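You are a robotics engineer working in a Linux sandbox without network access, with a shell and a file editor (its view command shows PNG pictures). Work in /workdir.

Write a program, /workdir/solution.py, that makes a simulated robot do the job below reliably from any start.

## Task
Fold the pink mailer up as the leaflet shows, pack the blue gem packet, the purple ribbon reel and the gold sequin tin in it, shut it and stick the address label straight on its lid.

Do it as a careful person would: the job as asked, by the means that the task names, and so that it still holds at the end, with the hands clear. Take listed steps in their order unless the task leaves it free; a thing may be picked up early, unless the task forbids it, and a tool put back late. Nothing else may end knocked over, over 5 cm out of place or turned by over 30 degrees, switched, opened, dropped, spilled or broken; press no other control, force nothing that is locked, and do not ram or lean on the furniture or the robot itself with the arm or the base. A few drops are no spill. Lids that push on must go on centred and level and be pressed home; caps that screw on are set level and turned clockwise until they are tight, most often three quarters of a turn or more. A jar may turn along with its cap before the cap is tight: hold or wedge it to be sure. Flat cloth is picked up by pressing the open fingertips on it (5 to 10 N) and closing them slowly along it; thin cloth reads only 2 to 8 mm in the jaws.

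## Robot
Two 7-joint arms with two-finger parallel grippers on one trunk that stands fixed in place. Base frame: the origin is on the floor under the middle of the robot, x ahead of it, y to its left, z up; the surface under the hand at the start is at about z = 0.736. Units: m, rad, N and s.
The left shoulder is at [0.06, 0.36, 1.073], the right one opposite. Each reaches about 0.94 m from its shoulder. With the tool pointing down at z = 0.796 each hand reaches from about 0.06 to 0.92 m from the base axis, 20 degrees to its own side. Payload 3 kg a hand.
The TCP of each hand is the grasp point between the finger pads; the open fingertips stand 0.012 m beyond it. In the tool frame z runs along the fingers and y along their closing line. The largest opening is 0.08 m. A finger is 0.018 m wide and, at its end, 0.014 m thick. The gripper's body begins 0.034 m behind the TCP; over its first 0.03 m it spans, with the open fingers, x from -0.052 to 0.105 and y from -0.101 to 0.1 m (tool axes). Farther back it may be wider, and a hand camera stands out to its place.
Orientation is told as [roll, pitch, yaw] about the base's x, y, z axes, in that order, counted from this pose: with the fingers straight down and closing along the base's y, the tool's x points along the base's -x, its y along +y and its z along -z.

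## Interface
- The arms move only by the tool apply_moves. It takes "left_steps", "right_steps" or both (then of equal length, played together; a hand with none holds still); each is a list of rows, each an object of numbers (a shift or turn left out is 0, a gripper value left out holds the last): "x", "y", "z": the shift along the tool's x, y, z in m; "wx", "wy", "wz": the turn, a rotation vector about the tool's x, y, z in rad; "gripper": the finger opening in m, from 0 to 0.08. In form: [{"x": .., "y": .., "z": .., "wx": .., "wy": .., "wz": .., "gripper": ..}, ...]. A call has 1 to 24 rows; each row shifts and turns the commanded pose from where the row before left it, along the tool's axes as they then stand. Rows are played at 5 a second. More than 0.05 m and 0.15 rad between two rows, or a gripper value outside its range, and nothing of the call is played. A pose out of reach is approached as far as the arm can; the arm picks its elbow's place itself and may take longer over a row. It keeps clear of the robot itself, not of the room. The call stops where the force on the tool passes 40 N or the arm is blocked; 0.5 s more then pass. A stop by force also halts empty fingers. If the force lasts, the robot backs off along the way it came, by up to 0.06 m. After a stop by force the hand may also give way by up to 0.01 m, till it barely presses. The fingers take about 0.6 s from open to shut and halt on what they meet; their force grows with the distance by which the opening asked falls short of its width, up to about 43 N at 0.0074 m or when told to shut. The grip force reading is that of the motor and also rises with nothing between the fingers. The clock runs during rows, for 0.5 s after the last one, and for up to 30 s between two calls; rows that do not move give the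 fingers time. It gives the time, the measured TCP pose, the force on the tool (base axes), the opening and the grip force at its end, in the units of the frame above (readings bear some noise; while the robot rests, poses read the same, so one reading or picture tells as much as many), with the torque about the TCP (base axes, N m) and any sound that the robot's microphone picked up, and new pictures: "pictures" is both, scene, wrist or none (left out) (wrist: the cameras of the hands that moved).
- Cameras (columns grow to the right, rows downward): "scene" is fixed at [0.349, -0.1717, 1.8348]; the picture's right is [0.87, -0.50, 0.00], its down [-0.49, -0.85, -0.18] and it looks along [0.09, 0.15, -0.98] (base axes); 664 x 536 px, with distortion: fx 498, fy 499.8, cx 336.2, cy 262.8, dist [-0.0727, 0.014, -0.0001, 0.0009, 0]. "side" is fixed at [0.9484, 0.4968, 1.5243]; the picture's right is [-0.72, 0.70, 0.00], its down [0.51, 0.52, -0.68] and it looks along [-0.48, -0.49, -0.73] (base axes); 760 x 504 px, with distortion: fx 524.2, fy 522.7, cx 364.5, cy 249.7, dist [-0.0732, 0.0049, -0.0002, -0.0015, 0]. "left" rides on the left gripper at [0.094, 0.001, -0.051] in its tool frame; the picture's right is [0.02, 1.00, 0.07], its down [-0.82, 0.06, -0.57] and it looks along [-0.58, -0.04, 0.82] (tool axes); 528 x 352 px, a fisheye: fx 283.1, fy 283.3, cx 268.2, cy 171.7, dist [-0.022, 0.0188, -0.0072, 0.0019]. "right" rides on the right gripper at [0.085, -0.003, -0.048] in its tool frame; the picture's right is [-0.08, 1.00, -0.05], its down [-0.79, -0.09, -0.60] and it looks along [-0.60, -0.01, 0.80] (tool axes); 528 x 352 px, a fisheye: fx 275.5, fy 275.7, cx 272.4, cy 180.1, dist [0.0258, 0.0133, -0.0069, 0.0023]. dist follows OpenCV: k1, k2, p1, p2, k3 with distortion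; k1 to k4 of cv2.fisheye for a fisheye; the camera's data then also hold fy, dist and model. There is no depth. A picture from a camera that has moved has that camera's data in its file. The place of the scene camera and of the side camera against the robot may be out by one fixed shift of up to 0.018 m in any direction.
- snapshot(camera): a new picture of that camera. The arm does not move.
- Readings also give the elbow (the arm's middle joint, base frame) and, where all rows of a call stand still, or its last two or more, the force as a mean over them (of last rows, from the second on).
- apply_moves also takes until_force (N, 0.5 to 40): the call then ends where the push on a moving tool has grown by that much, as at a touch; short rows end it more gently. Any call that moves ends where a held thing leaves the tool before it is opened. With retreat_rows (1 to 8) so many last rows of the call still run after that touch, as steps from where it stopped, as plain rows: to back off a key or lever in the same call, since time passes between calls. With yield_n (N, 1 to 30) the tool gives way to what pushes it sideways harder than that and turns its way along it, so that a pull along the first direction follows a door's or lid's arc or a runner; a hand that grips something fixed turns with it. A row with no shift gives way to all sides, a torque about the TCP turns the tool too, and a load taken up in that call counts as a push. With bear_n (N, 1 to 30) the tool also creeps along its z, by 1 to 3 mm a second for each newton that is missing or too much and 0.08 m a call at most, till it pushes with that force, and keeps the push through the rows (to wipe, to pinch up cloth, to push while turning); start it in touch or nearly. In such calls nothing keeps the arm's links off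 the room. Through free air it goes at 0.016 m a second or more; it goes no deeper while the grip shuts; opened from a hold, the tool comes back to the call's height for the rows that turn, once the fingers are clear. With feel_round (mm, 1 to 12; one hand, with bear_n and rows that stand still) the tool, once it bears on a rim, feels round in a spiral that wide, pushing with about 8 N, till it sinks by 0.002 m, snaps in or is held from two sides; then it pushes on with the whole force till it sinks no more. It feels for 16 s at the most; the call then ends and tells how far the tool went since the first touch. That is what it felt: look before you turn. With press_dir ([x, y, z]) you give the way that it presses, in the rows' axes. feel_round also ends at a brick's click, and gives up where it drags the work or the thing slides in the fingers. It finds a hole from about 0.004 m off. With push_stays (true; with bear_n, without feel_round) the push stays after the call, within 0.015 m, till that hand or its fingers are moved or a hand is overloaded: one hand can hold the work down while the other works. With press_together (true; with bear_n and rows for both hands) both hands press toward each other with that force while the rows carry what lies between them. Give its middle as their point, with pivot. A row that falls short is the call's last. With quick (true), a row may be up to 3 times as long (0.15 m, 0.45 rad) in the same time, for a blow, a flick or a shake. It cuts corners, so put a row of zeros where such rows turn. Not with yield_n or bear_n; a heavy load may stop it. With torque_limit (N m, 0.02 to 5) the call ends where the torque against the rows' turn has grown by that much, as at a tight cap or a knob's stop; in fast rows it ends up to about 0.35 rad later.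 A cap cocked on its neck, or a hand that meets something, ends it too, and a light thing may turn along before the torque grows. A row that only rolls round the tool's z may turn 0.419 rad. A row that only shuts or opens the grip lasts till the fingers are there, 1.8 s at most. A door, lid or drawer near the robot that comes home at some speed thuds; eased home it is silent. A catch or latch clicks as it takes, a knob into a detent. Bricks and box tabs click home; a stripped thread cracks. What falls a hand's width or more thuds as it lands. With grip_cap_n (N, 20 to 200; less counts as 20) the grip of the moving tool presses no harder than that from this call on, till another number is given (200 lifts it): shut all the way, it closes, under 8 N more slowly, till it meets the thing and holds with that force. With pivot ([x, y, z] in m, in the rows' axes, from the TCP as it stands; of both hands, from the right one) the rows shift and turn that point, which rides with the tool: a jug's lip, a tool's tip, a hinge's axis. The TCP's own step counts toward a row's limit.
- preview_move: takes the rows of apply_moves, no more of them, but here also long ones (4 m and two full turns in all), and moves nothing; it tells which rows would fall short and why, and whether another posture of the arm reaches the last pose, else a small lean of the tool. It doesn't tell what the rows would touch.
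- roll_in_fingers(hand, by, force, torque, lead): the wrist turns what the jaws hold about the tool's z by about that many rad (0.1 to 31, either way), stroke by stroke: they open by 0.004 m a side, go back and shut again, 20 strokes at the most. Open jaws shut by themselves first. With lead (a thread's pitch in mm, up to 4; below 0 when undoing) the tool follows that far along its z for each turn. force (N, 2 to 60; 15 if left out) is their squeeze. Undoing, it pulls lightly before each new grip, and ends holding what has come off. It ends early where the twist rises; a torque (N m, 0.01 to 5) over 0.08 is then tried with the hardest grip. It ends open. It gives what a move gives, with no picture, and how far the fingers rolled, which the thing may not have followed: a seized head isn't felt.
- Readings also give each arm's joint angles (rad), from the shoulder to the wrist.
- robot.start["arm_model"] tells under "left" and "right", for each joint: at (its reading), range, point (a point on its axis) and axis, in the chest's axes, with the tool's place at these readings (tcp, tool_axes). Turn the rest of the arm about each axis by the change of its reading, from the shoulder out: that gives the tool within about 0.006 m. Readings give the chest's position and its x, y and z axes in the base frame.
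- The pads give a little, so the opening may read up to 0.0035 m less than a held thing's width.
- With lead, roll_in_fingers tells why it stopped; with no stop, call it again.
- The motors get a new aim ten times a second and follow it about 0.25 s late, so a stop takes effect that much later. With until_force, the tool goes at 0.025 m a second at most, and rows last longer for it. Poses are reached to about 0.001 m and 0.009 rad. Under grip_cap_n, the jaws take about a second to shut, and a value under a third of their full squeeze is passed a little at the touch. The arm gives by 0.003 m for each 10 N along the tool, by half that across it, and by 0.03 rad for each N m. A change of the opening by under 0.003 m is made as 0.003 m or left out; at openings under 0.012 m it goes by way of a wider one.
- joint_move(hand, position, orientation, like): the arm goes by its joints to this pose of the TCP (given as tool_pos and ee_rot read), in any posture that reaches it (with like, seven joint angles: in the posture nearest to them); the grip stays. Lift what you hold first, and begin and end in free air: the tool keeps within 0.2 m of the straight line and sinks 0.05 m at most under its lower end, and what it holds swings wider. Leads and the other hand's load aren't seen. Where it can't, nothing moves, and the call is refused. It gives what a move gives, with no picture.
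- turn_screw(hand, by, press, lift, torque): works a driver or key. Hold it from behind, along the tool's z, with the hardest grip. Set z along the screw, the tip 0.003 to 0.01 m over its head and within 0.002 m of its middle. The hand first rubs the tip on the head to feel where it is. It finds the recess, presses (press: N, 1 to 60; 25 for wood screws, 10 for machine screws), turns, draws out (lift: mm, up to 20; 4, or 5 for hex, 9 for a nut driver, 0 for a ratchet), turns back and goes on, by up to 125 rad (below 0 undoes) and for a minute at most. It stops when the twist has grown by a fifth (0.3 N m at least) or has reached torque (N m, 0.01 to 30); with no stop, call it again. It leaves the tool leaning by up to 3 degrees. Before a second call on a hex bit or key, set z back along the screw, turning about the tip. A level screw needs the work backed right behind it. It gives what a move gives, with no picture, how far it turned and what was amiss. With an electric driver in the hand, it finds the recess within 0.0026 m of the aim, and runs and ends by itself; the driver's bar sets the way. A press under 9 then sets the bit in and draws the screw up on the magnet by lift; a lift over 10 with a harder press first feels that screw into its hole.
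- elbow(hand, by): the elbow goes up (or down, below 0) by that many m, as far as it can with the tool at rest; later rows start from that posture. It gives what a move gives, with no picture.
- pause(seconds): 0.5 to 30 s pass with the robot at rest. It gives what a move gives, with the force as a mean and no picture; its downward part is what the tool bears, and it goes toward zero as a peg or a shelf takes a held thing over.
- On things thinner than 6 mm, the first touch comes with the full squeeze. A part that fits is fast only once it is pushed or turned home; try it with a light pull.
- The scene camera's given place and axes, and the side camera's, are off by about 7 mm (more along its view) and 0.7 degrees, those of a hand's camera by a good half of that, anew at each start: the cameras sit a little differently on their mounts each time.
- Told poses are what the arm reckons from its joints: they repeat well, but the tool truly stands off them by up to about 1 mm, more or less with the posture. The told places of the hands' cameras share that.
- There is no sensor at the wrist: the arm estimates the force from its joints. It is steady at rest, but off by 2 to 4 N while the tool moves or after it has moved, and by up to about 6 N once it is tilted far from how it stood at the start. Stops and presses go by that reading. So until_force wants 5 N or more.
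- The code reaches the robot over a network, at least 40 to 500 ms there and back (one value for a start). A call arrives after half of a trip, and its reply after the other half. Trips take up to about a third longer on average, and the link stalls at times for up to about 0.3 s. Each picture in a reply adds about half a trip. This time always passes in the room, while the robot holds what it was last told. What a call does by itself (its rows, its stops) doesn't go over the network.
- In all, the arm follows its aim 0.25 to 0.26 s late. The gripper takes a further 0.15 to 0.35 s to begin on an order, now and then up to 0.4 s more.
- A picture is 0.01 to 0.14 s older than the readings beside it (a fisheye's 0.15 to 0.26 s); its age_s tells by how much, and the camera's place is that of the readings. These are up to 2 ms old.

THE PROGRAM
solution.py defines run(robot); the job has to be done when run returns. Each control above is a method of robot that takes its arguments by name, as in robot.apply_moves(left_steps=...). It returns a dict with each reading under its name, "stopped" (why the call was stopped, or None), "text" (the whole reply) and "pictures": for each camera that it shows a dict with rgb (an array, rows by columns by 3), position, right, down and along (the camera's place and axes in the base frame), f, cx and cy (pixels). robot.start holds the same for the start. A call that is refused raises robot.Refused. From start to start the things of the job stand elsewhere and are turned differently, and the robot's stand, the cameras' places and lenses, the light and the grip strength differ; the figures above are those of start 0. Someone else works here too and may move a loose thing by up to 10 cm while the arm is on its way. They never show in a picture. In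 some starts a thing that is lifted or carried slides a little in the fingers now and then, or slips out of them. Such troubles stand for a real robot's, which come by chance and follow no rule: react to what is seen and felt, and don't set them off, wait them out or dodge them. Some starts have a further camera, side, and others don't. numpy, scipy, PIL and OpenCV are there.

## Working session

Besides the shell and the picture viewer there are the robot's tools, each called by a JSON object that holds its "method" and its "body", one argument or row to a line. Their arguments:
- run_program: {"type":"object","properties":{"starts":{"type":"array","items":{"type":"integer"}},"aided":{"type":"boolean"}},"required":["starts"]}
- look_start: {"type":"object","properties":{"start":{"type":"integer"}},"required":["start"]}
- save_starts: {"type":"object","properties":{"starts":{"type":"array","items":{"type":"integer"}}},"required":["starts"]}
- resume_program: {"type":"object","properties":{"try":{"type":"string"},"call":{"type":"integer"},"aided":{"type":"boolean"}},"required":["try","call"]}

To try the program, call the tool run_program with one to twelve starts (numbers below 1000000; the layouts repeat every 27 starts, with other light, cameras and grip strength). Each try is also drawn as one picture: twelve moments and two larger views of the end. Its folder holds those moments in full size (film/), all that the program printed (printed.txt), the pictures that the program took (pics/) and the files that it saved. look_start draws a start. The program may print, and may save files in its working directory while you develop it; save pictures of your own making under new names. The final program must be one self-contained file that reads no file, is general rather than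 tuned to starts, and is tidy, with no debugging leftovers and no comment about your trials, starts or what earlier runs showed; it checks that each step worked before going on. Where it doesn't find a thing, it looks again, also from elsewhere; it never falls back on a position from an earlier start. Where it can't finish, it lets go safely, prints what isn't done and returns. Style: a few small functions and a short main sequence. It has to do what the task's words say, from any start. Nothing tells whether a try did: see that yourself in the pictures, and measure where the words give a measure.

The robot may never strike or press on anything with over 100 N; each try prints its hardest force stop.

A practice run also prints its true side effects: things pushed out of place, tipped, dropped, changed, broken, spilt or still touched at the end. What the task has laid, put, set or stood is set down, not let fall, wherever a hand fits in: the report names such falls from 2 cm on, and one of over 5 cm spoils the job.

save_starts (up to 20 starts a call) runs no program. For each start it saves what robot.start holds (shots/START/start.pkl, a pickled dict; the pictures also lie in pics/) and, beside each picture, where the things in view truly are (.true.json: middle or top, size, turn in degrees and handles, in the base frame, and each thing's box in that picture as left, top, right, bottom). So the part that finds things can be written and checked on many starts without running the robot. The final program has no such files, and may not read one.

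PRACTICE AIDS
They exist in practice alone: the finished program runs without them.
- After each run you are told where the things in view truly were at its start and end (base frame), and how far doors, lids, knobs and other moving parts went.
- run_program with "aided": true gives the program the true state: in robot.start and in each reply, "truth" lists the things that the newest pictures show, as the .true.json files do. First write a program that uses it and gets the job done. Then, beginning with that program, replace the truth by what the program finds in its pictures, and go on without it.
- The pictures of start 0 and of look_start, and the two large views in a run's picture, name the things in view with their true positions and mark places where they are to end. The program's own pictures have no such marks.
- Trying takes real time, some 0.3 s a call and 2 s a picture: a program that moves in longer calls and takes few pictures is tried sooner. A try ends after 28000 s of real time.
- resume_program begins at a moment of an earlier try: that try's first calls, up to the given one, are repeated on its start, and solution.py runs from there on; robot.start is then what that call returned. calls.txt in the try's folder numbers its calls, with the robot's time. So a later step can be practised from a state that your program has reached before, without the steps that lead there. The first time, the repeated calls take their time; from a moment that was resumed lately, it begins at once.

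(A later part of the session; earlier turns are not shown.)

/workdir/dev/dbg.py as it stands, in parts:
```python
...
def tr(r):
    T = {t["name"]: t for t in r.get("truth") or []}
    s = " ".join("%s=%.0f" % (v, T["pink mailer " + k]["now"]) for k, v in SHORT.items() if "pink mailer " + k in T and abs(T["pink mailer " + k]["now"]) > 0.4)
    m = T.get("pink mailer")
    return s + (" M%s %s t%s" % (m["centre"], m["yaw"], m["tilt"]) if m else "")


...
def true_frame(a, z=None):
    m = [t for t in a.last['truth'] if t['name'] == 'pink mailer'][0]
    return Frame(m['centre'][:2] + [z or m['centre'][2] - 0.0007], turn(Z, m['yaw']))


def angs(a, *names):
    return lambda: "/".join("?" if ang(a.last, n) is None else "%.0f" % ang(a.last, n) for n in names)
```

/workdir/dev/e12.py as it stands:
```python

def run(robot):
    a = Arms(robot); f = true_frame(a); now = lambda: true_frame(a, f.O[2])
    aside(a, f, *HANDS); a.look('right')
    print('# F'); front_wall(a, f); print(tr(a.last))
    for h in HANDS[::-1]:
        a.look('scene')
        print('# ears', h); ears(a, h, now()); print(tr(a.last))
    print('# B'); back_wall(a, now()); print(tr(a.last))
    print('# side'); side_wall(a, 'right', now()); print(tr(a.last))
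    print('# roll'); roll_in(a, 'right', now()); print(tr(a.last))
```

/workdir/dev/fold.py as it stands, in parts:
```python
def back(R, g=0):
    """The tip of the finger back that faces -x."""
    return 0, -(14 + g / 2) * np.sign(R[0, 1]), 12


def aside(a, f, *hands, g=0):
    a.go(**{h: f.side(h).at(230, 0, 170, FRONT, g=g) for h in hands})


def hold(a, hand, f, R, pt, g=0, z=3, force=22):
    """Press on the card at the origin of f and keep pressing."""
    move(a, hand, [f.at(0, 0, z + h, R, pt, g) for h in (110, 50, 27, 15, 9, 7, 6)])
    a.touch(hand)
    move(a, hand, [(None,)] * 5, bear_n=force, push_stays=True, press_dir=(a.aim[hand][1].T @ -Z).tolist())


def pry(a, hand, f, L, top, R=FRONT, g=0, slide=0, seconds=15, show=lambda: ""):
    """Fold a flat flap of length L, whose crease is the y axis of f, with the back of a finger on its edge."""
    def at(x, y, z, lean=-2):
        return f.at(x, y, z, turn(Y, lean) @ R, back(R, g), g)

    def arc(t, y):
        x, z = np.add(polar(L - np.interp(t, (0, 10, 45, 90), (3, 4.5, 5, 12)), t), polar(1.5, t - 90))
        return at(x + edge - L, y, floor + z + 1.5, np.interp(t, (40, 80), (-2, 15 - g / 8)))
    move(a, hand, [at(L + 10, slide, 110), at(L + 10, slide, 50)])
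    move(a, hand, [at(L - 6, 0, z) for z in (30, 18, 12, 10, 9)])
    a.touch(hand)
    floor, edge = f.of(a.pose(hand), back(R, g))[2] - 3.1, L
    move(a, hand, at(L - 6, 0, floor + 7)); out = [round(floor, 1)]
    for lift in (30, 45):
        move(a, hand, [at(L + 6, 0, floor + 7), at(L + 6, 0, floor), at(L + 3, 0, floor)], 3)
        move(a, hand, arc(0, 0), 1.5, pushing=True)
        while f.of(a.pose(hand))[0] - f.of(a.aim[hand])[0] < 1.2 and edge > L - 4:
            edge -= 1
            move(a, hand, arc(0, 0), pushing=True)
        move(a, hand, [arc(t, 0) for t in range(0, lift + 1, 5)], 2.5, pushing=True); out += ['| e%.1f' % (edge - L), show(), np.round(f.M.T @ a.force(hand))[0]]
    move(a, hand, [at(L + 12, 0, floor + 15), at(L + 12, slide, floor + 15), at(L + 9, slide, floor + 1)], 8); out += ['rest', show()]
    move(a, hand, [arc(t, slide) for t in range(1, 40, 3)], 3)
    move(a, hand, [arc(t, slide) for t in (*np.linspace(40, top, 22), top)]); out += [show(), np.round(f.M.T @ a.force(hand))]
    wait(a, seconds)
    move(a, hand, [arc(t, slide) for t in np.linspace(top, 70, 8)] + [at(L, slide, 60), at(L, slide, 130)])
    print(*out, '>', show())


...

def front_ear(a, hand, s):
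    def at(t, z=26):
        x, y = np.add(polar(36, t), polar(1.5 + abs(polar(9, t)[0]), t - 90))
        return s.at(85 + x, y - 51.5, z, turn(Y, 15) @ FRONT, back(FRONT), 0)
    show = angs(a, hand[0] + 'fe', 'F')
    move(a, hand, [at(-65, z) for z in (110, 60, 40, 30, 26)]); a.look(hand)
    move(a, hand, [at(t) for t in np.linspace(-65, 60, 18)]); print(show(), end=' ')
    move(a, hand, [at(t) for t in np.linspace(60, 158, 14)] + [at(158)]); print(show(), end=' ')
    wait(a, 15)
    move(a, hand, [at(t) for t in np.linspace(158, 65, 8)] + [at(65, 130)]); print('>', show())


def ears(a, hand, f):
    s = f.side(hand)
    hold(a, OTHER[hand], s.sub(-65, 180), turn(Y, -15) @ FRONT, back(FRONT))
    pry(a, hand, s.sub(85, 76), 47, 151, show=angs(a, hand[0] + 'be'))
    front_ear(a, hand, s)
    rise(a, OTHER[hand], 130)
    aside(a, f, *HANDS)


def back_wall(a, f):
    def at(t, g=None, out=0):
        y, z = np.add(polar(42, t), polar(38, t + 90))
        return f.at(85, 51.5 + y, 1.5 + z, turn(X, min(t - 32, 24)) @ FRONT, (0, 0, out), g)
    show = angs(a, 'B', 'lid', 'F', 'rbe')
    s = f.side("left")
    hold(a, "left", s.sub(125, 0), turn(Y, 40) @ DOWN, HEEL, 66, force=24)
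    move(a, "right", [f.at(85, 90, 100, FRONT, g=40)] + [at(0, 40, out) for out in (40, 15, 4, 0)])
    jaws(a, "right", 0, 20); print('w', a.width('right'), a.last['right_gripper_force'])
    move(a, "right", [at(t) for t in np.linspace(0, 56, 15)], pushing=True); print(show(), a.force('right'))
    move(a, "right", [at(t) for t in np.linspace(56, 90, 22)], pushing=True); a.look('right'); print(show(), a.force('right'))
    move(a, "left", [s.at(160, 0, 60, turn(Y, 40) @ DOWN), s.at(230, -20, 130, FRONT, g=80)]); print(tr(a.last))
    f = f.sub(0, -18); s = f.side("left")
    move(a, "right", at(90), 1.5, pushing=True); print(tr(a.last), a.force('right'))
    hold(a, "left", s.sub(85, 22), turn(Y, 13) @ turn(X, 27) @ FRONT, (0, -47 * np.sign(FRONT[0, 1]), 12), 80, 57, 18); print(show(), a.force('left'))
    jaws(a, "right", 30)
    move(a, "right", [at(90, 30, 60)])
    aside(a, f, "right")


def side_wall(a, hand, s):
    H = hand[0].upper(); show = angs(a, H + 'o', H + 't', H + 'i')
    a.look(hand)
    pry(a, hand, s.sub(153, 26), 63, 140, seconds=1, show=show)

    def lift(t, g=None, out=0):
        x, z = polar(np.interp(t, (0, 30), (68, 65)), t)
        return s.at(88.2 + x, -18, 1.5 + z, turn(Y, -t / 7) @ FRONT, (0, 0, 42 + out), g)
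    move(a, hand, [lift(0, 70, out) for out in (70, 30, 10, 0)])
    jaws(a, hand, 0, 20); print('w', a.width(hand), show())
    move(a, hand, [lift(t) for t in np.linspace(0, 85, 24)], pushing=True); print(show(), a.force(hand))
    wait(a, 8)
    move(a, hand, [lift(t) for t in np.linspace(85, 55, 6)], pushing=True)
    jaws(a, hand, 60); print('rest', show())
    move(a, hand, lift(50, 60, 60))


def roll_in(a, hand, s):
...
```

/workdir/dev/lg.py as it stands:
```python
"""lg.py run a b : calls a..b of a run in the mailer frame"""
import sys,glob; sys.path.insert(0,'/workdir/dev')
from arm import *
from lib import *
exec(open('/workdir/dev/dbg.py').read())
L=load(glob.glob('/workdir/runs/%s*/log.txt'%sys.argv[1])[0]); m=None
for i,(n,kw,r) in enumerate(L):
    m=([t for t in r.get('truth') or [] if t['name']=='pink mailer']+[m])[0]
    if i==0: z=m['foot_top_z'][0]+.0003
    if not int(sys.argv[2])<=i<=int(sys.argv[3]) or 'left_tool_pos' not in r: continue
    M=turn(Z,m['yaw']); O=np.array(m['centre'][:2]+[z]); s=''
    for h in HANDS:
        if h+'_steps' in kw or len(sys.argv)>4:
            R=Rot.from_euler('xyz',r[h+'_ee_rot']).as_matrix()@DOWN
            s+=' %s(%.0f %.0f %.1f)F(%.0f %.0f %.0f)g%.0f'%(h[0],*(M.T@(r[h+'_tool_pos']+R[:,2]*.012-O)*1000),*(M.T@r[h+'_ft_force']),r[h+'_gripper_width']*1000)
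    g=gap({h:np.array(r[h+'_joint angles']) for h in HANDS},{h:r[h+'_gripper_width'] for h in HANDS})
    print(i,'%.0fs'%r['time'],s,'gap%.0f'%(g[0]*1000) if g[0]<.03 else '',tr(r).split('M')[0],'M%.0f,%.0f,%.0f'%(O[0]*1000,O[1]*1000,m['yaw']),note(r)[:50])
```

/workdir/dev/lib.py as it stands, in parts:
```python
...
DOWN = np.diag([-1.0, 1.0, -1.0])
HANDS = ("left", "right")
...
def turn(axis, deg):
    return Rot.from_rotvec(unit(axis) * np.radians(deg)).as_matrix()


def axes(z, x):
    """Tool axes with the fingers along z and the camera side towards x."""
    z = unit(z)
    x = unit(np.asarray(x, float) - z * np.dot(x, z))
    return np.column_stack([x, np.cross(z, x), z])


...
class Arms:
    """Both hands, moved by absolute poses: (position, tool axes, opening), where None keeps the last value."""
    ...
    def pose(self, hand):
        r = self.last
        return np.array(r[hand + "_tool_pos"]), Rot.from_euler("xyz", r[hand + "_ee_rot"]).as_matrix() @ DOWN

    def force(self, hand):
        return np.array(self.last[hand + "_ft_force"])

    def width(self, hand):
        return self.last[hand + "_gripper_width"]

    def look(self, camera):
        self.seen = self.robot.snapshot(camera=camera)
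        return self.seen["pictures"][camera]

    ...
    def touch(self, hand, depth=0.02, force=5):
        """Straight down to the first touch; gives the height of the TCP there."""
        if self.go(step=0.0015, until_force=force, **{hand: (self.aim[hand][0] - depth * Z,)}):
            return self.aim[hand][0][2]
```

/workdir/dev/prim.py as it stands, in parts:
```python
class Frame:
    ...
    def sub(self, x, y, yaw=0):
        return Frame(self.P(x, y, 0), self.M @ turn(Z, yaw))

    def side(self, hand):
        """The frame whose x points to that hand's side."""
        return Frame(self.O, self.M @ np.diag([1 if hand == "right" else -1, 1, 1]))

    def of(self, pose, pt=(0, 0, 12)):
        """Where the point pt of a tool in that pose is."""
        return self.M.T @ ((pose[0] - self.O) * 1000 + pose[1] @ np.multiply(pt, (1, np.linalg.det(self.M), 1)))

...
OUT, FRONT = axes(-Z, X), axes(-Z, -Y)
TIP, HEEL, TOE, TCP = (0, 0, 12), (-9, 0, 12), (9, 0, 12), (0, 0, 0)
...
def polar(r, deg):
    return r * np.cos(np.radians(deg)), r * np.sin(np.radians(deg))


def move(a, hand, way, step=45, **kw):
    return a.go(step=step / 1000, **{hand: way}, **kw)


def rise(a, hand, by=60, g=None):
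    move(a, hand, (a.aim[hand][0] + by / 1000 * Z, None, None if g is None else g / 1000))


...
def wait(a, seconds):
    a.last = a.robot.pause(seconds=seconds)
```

```bash
cd /workdir/dev; python3 - <<'E'
s=open('fold.py').read()
a=s.index('def pry('); b=s.index('def front_ear(')
s=s[:a]+'''def pry(a, hand, f, L, R=FRONT, g=0, slide=0, show=lambda: ""):
    """Lift a flat flap of length L, whose crease is the y axis of f, with the back of a finger on its edge."""
    def at(x, z, y=0):
        return f.at(x, y, z, turn(Y, -2) @ R, back(R, g), g)

    def arc(t):
        x, z = polar(L - np.interp(t, (0, 10, 45), (3, 4.5, 5)), t)
        return at(x - extra, floor + z)
    move(a, hand, [at(L + 10, 110, slide), at(L + 10, 50, slide)])
    move(a, hand, [at(L - 6, z) for z in (30, 18, 12, 10, 9)])
    a.touch(hand)
    floor, extra = f.of(a.pose(hand), back(R, g))[2] - 3.1, 0
    move(a, hand, at(L - 6, floor + 7)); out = [round(floor, 1)]
    for lift in (30, 45):
        move(a, hand, [at(L + 6, floor + 7), at(L + 6, floor), at(L + 3, floor)], 3)
        move(a, hand, arc(0), 1.5, pushing=True)
        while f.of(a.pose(hand))[0] - f.of(a.aim[hand])[0] < 1.2 and extra < 4:
            extra += 1
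            move(a, hand, arc(0), pushing=True)
        move(a, hand, [arc(t) for t in range(0, lift + 1, 5)], 2.5, pushing=True); out += ['| e%d' % extra, show(), np.round(f.M.T @ a.force(hand))[0]]
    move(a, hand, [at(L + 12, floor + 15), at(L + 12, floor + 15, slide)], 8)
    print(*out, 'rest', show())


def fold(a, hand, f, L, top, R=FRONT, g=0, seconds=15, show=lambda: ""):
    """Push a lifted flap over and hold it there, so that it springs back to about three fifths of that angle."""
    def at(x, z, lean=-2):
        return f.at(x, 0, z, turn(Y, lean) @ R, back(R, g), g)

    def arc(t):
        x, z = np.add(polar(L - np.interp(t, (45, 90), (5, 12)), t), polar(1.5, t - 90))
        return at(x, z + 1.5, np.interp(t, (40, 80), (-2, 15 - g / 8)))
    move(a, hand, [at(L + 12, z) for z in (15, 8, 4, 2, 2)])
    move(a, hand, [arc(t) for t in range(2, 40, 3)], 3)
    move(a, hand, [arc(t) for t in (*np.linspace(40, top, 22), top)], pushing=True); out = [show(), np.round(f.M.T @ a.force(hand))]
    wait(a, seconds)
    move(a, hand, [arc(t) for t in np.linspace(top, 70, 8)] + [at(L, 60), at(L, 130)])
    print(*out, '>', show())


def front_wall(a, f):
    hold(a, "left", f.sub(-42, 37, 98), turn(Y, 42) @ DOWN, HEEL, 70)
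    pry(a, "right", f.sub(-35, -51.5, -90), 60.5, axes(-Z, Y), 56, 90, show=angs(a, 'F'))
    fold(a, "right", f.sub(55, -48.5, -90), 60.5, 162, axes(-Z, Y), 56, show=angs(a, 'F'))
    rise(a, "left", 110)
    aside(a, f, *HANDS)


'''+s[b:]
s=s.replace("    pry(a, hand, s.sub(85, 76), 47, 151, show=angs(a, hand[0] + 'be'))","    pry(a, hand, s.sub(85, 76), 47, show=angs(a, hand[0] + 'be'))\n    fold(a, hand, s.sub(84, 76), 47, 151, show=angs(a, hand[0] + 'be'))")
s=s.replace("    pry(a, hand, s.sub(153, 26), 63, 140, seconds=1, show=show)","    move(a, hand, s.at(245, 26, 50, FRONT, g=0))\n    fold(a, hand, s.sub(153, 26), 63, 140, seconds=1, show=show)")
s=s.replace('''    move(a, "right", [f.at(85, 90, 100''','''    pry(a, "right", f.sub(153, 22), 63, show=angs(a, 'Rt', 'Ri')); rise(a, "right", 90)
    move(a, "right", [f.at(85, 90, 100''')
s=s.replace('''    f = f.sub(0, -18); s = f.side("left")
    move(a, "right", at(90), 1.5, pushing=True); print(tr(a.last), a.force('right'))
''','''    s = true_frame(a, f.O[2]).side("left")
''').replace("f.at(85, 51.5 + y, 1.5 + z,","f.at(85, 51.5 + y - t / 7, 1.5 + z,")
s=s.replace("print('w', a.width(hand), show())","print('w', a.width(hand), show()); assert a.width(hand) > .0015")
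open('fold.py','w').write(s)
E
cat > e14.py <<'E'

def run(robot):
    a = Arms(robot); f = true_frame(a, .7393); now = lambda: true_frame(a, f.O[2])
    print('# B'); back_wall(a, now()); print(tr(a.last)); a.look('side')
    print('# side'); side_wall(a, 'right', now()); print(tr(a.last))
    print('# roll'); roll_in(a, 'right', now()); print(tr(a.last))
E
./mk prim.py fold.py dbg.py e12.py; python3 mock.py 15 | tail -3; ./mk prim.py fold.py dbg.py e14.py; python3 lg.py 044 79 84 | cut -c1-100
```

```text
B            gap   23 (8, 8)@118 joint (0.16, 'l6', 119) low  18 ymin -0.49 leaflet 0.19
side         gap   26 (8, 8)@134 joint (0.16, 'l6', 125) low  26 ymin -0.49 leaflet 0.05
roll         gap   12 (8, 8)@147 joint (0.16, 'l6', 139) low  26 ymin -0.49 leaflet 0.03
79 267s  l(-121 -23 125.7)F(-1 -1 -1)g0  lfe=91 rbe=90  M533,-18,-92 
80 269s  r(48 180 121.7)F(-1 1 -1)g0  F=84 lfe=91 lbe=90 rbe=90  M533,-19,-92 
81 271s  l(-233 0 169.9)F(0 -0 -1)g0 r(227 -2 169.6)F(-2 -0 0)g0  lfe=91 rfe=90 lbe=90 rbe=90  M533,
82 276s  l(-118 0 14.7)F(0 -1 2)g66  F=84 lfe=91 lbe=90  M533,-19,-92 
83 279s  l(-118 1 8.3)F(1 -2 3)g66  F=84 lfe=91 lbe=90  M533,-19,-92 
84 280s  l(-118 1 7.9)F(-1 -6 23)g66  F=84 lfe=91 lbe=90  M533,-19,-92 
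```

{"method": "resume_program", "body": {
  "try": "044_start15",
  "call": 81,
  "aided": true
}}

```text
start 15: the program ran to its end; ended at 455 s after 76 calls; force stops 0; side effects: kit box left back ear is still touched; picture: runs/045_start15/film.png
truly, at the start (base frame, m): pink mailer middle [0.526, -0.018, 0.74], turned -92.0 degrees; blue gem packet middle [0.582, 0.26, 0.748], turned -102.0 degrees; pink mailer inside top [0.53, -0.018, 0.742], turned -92.0 degrees; purple ribbon reel middle [0.324, 0.202, 0.747], turned 98.0 degrees; gold sequin tin middle [0.605, -0.264, 0.746], turned -97.0 degrees; address label middle [0.654, -0.375, 0.814], turned -94.0 degrees; label feeder middle [0.702, -0.379, 0.776], turned -94.0 degrees; pink mailer left inner wall middle [0.532, 0.168, 0.74], turned to -0.0 degrees (shut 90.0, open 0.0); pink mailer left wall top middle [0.531, 0.135, 0.74], turned to -0.0 degrees (shut 90.0, open 0.0); pink mailer left outer wall middle [0.53, 0.101, 0.74], turned to -0.0 degrees (shut 90.0, open 0.0); pink mailer right inner wall middle [0.521, -0.204, 0.74], turned to -0.0 degrees (shut 90.0, open 0.0); pink mailer left back ear middle [0.61, 0.087, 0.74], turned to 0.0 degrees (shut 90.0, open 0.0); pink mailer left front ear middle [0.449, 0.092, 0.74], turned to -0.0 degrees (shut 90.0, open 0.0); pink mailer right wall top middle [0.522, -0.171, 0.74], turned to -0.0 degrees (shut 90.0, open 0.0); pink mailer right back ear middle [0.604, -0.128, 0.74], turned to 0.0 degrees (shut 90.0, open 0.0); pink mailer right outer wall middle [0.523, -0.137, 0.74], turned to -0.0 degrees (shut 90.0, open 0.0)
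truly, at the end (base frame, m): pink mailer middle [0.53, -0.018, 0.74], turned -96.0 degrees; blue gem packet middle [0.582, 0.26, 0.748], turned -102.0 degrees; pink mailer inside top [0.534, -0.019, 0.742], turned -96.0 degrees; purple ribbon reel middle [0.324, 0.202, 0.747], turned 98.0 degrees; gold sequin tin middle [0.605, -0.264, 0.746], turned -97.0 degrees; address label middle [0.654, -0.375, 0.814], turned -94.0 degrees; pink mailer right wall top middle [0.522, -0.104, 0.803], turned to 54.7 degrees (shut 90.0, open 0.0); pink mailer left outer wall middle [0.542, 0.1, 0.741], turned to 0.7 degrees (shut 90.0, open 0.0); pink mailer left wall top middle [0.545, 0.134, 0.741], turned to 0.2 degrees (shut 90.0, open 0.0); pink mailer left back ear middle [0.567, 0.063, 0.769], turned to 91.6 degrees (shut 90.0, open 0.0); pink mailer right inner wall middle [0.523, -0.089, 0.778], turned to 101.3 degrees (shut 90.0, open 0.0); pink mailer right front ear middle [0.491, -0.1, 0.771], turned to 89.5 degrees (shut 90.0, open 0.0); pink mailer right outer wall middle [0.522, -0.107, 0.771], turned to 89.5 degrees (shut 90.0, open 0.0); pink mailer left front ear middle [0.507, 0.069, 0.771], turned to 90.6 degrees (shut 90.0, open 0.0); pink mailer left inner wall middle [0.549, 0.166, 0.742], turned to 0.0 degrees (shut 90.0, open 0.0); pink mailer right lid wing middle [0.571, -0.122, 0.851], turned to -1.4 degrees (shut 90.0, open 0.0)
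truly, parts that move: pink mailer left inner wall turns from 90 (shut) to 0 (open) degrees: -0 at the start, -0 to -0 on the way, 0 at the end; pink mailer left wall top turns from 90 (shut) to 0 (open) degrees: -0 at the start, -0 to 0.3 on the way, 0.2 at the end; pink mailer left outer wall turns from 90 (shut) to 0 (open) degrees: -0 at the start, -0 to 0.9 on the way, 0.7 at the end; pink mailer right inner wall turns from 90 (shut) to 0 (open) degrees: -0 at the start, -0 to 139.5 on the way, 101.3 at the end; pink mailer left back ear turns from 90 (shut) to 0 (open) degrees: 0 at the start, -0.1 to 150 on the way, 91.6 at the end; pink mailer left front ear turns from 90 (shut) to 0 (open) degrees: -0 at the start, -57 to 152.8 on the way, 90.6 at the end; pink mailer right wall top turns from 90 (shut) to 0 (open) degrees: -0 at the start, -2.2 to 69.3 on the way, 54.7 at the end; pink mailer right back ear turns from 90 (shut) to 0 (open) degrees: 0 at the start, -0.1 to 151.2 on the way, 89.5 at the end
# B
0.0 | e1 13/14 10.0 | e1 14/31 5.0 rest 1/12
w 0.0029 19.0
53/?/?/89 [ 3.2 -1.7  3.2]
?/?/?/88 [ 2.5 -1.6  2.1]
F=84 B=84 rfe=90 rbe=87 Rt=1 Ri=12 M[0.524, -0.017, 0.74] -95.0 t0
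?/?/?/88 [-3.5  0.7 15.5]
F=84 B=89 lfe=91 lbe=91 M[0.527, -0.018, 0.74] -94.0 t0
# side
5/11/132 [-1. -1.  0.] > ?/?/72
w 0.003 2/3/84
82/-2/24 [ 0.9 -3.   2. ]
rest 46/-1/45
lfe=91 rfe=90 lbe=95 Lo=1 Rt=-1 Ri=45 rw=-2 M[0.528, -0.017, 0.74] -96.0 t0
# roll
74/6/100/?/? [-2.2 -1.3  2.6]
87/3/96/?/? [-1.  -3.3  3.3]
89/8/118/?/? [1.2 0.1 2.2]
  ! t=420 stopped in row 3 (right hand): the held thing left the tool; the commanded pose is now the measured one
  ! t=426 stopped in row 2 (right hand): the held thing left the tool; the commanded pose is now the measured one
0.0096 90/55/123/?/? [-2.  -2.3  1.3]
25.5 90/58/121/?/? [-3. -4.  6.]
  ! t=431 stopped in row 1 (right hand): the held thing left the tool; the commanded pose is now the measured one
24.3 90/54/121/?/? [-1. -1.  2.]
  ! t=432 stopped in row 3 (right hand): the held thing left the tool; the commanded pose is now the measured one
23.8 90/57/121/?/? [ 2.  3. -1.]
23.5 90/58/121/?/? [1. 2. 3.]
20.9 90/58/120/?/? [-1.  1.  4.]
20.9 90/59/120/?/? [-1.  1.  8.]
20.8 90/59/119/?/? [-3. -0. 13.]
20.6 90/60/119/?/? [-5. -1. 18.]
20.4 90/64/115/?/? [-7. -2. 22.]
19.9 90/69/110/?/? [-5. -4. 20.]
19.9 90/69/110/?/? [-1. -4. 19.]
90/55/103/?/?
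lfe=91 rfe=90 lbe=92 Lo=1 Ro=90 Rt=55 Ri=103 rw=-1 M[0.53, -0.018, 0.74] -96.0 t0
```

```bash
cd /workdir && ls && ls dev && cat dev/lib.py dev/prim.py
```

```text
__pycache__
dev
pics
runs
shots
solution.py
start0
v
a.py
arm.py
box.py
dbg.py
defl.py
e1.py
e10.py
e11.py
e12.py
e13.py
e14.py
e15.py
e2.py
e3.py
e4.py
e5.py
e6.py
e7.py
e8.py
e9.py
fold.py
geo.py
lg.py
lib.py
mk
mock.py
mont.py
prim.py
s2.py
sheet.py
srch.py
tools.py
import numpy as np
import cv2
from scipy.spatial.transform import Rotation as Rot

DOWN = np.diag([-1.0, 1.0, -1.0])
HANDS = ("left", "right")
X, Y, Z = np.eye(3)


def unit(v):
    v = np.asarray(v, float)
    return v / np.linalg.norm(v)


def turn(axis, deg):
    return Rot.from_rotvec(unit(axis) * np.radians(deg)).as_matrix()


def axes(z, x):
    """Tool axes with the fingers along z and the camera side towards x."""
    z = unit(z)
    x = unit(np.asarray(x, float) - z * np.dot(x, z))
    return np.column_stack([x, np.cross(z, x), z])


def project(cam, pts):
    d = np.asarray(pts, float) - cam["position"]
    w = np.maximum(d @ cam["along"], 1e-6)
    x, y = d @ cam["right"] / w, d @ cam["down"] / w
    k = cam["dist"]
    r2 = x * x + y * y
    if cam["model"] == "fisheye":
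        r = np.sqrt(r2) + 1e-12
        t = np.arctan(r)
        s = t * (1 + k[0] * t**2 + k[1] * t**4 + k[2] * t**6 + k[3] * t**8) / r
        u, v = x * s, y * s
    else:
        r2 = np.minimum(r2, 2.0)
        s = 1 + k[0] * r2 + k[1] * r2**2 + k[4] * r2**3
        u = x * s + 2 * k[2] * x * y + k[3] * (r2 + 2 * x * x)
        v = y * s + k[2] * (r2 + 2 * y * y) + 2 * k[3] * x * y
    return np.stack([cam["f"] * u + cam["cx"], cam["fy"] * v + cam["cy"]], -1)


def rays(cam, px):
    px = np.asarray(px, float).reshape(-1, 1, 2)
    K = np.array([[cam["f"], 0, cam["cx"]], [0, cam["fy"], cam["cy"]], [0, 0, 1]])
    undo = cv2.fisheye.undistortPoints if cam["model"] == "fisheye" else cv2.undistortPoints
    n = undo(px, K, np.asarray(cam["dist"], float)).reshape(-1, 2)
    return n[:, :1] * cam["right"] + n[:, 1:] * cam["down"] + cam["along"]


def on_plane(cam, px, z):
    d = rays(cam, px)
    return cam["position"] + d * ((z - cam["position"][2]) / d[:, 2:])


class Arms:
    """Both hands, moved by absolute poses: (position, tool axes, opening), where None keeps the last value."""

    def __init__(self, robot):
        self.robot = robot
        self.last = robot.start
        if "left_tool_pos" not in self.last:
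            self.last = robot.pause(seconds=0.5)
        self.aim = {h: self.pose(h) for h in HANDS}

    def pose(self, hand):
        r = self.last
        return np.array(r[hand + "_tool_pos"]), Rot.from_euler("xyz", r[hand + "_ee_rot"]).as_matrix() @ DOWN

    def force(self, hand):
        return np.array(self.last[hand + "_ft_force"])

    def width(self, hand):
        return self.last[hand + "_gripper_width"]

    def look(self, camera):
        self.seen = self.robot.snapshot(camera=camera)
        return self.seen["pictures"][camera]

    def trim(self, hand, share):
        """Draw the reckoned aim towards the measured pose."""
        (p, R), (q, S) = self.aim[hand], self.pose(hand)
        share = 1.0 if np.linalg.norm(q - p) > 0.002 else share
        self.aim[hand] = p + share * (q - p), R @ Rot.from_rotvec(share * Rot.from_matrix(R.T @ S).as_rotvec()).as_matrix()

    def go(self, step=0.045, spin=0.14, **kw):
        """Each hand follows its list of poses; the lists of two hands run side by side."""
        ways = {h: kw.pop(h) for h in HANDS if h in kw}
        ways = {h: [w] if isinstance(w, tuple) else list(w) for h, w in ways.items()}
        at = dict(self.aim)
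        track = {h: [] for h in ways}
        for i in range(max(map(len, ways.values()))):
            to, n = {}, 1
            for h, w in ways.items():
                p, R, g = (tuple(w[i]) + (None, None))[:3] if i < len(w) else (None, None, None)
                p = at[h][0] if p is None else np.asarray(p, float)
                R = at[h][1] if R is None else R
                rv = Rot.from_matrix(at[h][1].T @ R).as_rotvec()
                to[h] = p, R, g, rv
                n = max(n, int(np.ceil(max(np.linalg.norm(p - at[h][0]) / step, np.linalg.norm(rv) / spin) - 1e-6)))
            for h, (p, R, g, rv) in to.items():
                for t in np.arange(1, n + 1) / n:
                    track[h].append((at[h][0] + t * (p - at[h][0]), at[h][1] @ Rot.from_rotvec(t * rv).as_matrix(), g))
                at[h] = p, R
        for i in range(0, len(next(iter(track.values()))), 24):
            if self.play({h: t[i:i + 24] for h, t in track.items()}, **kw):
                break
        return self.last["stopped"]

    def play(self, tracks, pushing=False, **kw):
        steps = {}
        for hand, track in tracks.items():
            rows = steps[hand + "_steps"] = []
            for p, R, g in track:
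                p0, R0 = self.aim[hand]
                move = (*(R0.T @ (p - p0)), *Rot.from_matrix(R0.T @ R).as_rotvec())
                rows.append(dict(zip(("x", "y", "z", "wx", "wy", "wz"), map(float, move))))
                if g is not None:
                    rows[-1]["gripper"] = float(g)
                self.aim[hand] = p, R
        self.last = self.robot.apply_moves(**steps, **kw)
        for hand in HANDS:
            if self.last["stopped"] or hand in tracks and "bear_n" in kw:
                self.trim(hand, 1.0)
            elif hand in tracks and not pushing:
                self.trim(hand, 0.4)
        return self.last["stopped"]

    def touch(self, hand, depth=0.02, force=5):
        """Straight down to the first touch; gives the height of the TCP there."""
        if self.go(step=0.0015, until_force=force, **{hand: (self.aim[hand][0] - depth * Z,)}):
            return self.aim[hand][0][2]


class Frame:
    """A frame on the table, in mm; it may be mirrored."""

    def __init__(self, origin, M):
        self.O, self.M = np.array(origin, float), M

    def P(self, x, y, z):
        return self.O + self.M @ np.array([x, y, z]) / 1000

    def sub(self, x, y, yaw=0):
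        return Frame(self.P(x, y, 0), self.M @ turn(Z, yaw))

    def side(self, hand):
        """The frame whose x points to that hand's side."""
        return Frame(self.O, self.M @ np.diag([1 if hand == "right" else -1, 1, 1]))

    def of(self, pose, pt=(0, 0, 12)):
        """Where the point pt of a tool in that pose is."""
        return self.M.T @ ((pose[0] - self.O) * 1000 + pose[1] @ np.multiply(pt, (1, np.linalg.det(self.M), 1)))

    def at(self, x, y, z, R, pt=(0, 0, 12), g=None):
        """The pose that puts the point pt of a tool with the axes R at x, y, z."""
        R = self.M @ R
        return self.P(x, y, z) - R @ np.array(pt) / 1000, axes(R[:, 2], R[:, 0]), None if g is None else g / 1000


OUT, FRONT = axes(-Z, X), axes(-Z, -Y)
TIP, HEEL, TOE, TCP = (0, 0, 12), (-9, 0, 12), (9, 0, 12), (0, 0, 0)
OTHER = dict(zip(HANDS, HANDS[::-1]))


def polar(r, deg):
    return r * np.cos(np.radians(deg)), r * np.sin(np.radians(deg))


def move(a, hand, way, step=45, **kw):
    return a.go(step=step / 1000, **{hand: way}, **kw)


def rise(a, hand, by=60, g=None):
    move(a, hand, (a.aim[hand][0] + by / 1000 * Z, None, None if g is None else g / 1000))


def jaws(a, hand, g, force=200):
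    move(a, hand, [(None, None, g / 1000)] * 8, pushing=True, grip_cap_n=force)
    return a.width(hand) * 1000


def wait(a, seconds):
    a.last = a.robot.pause(seconds=seconds)
```

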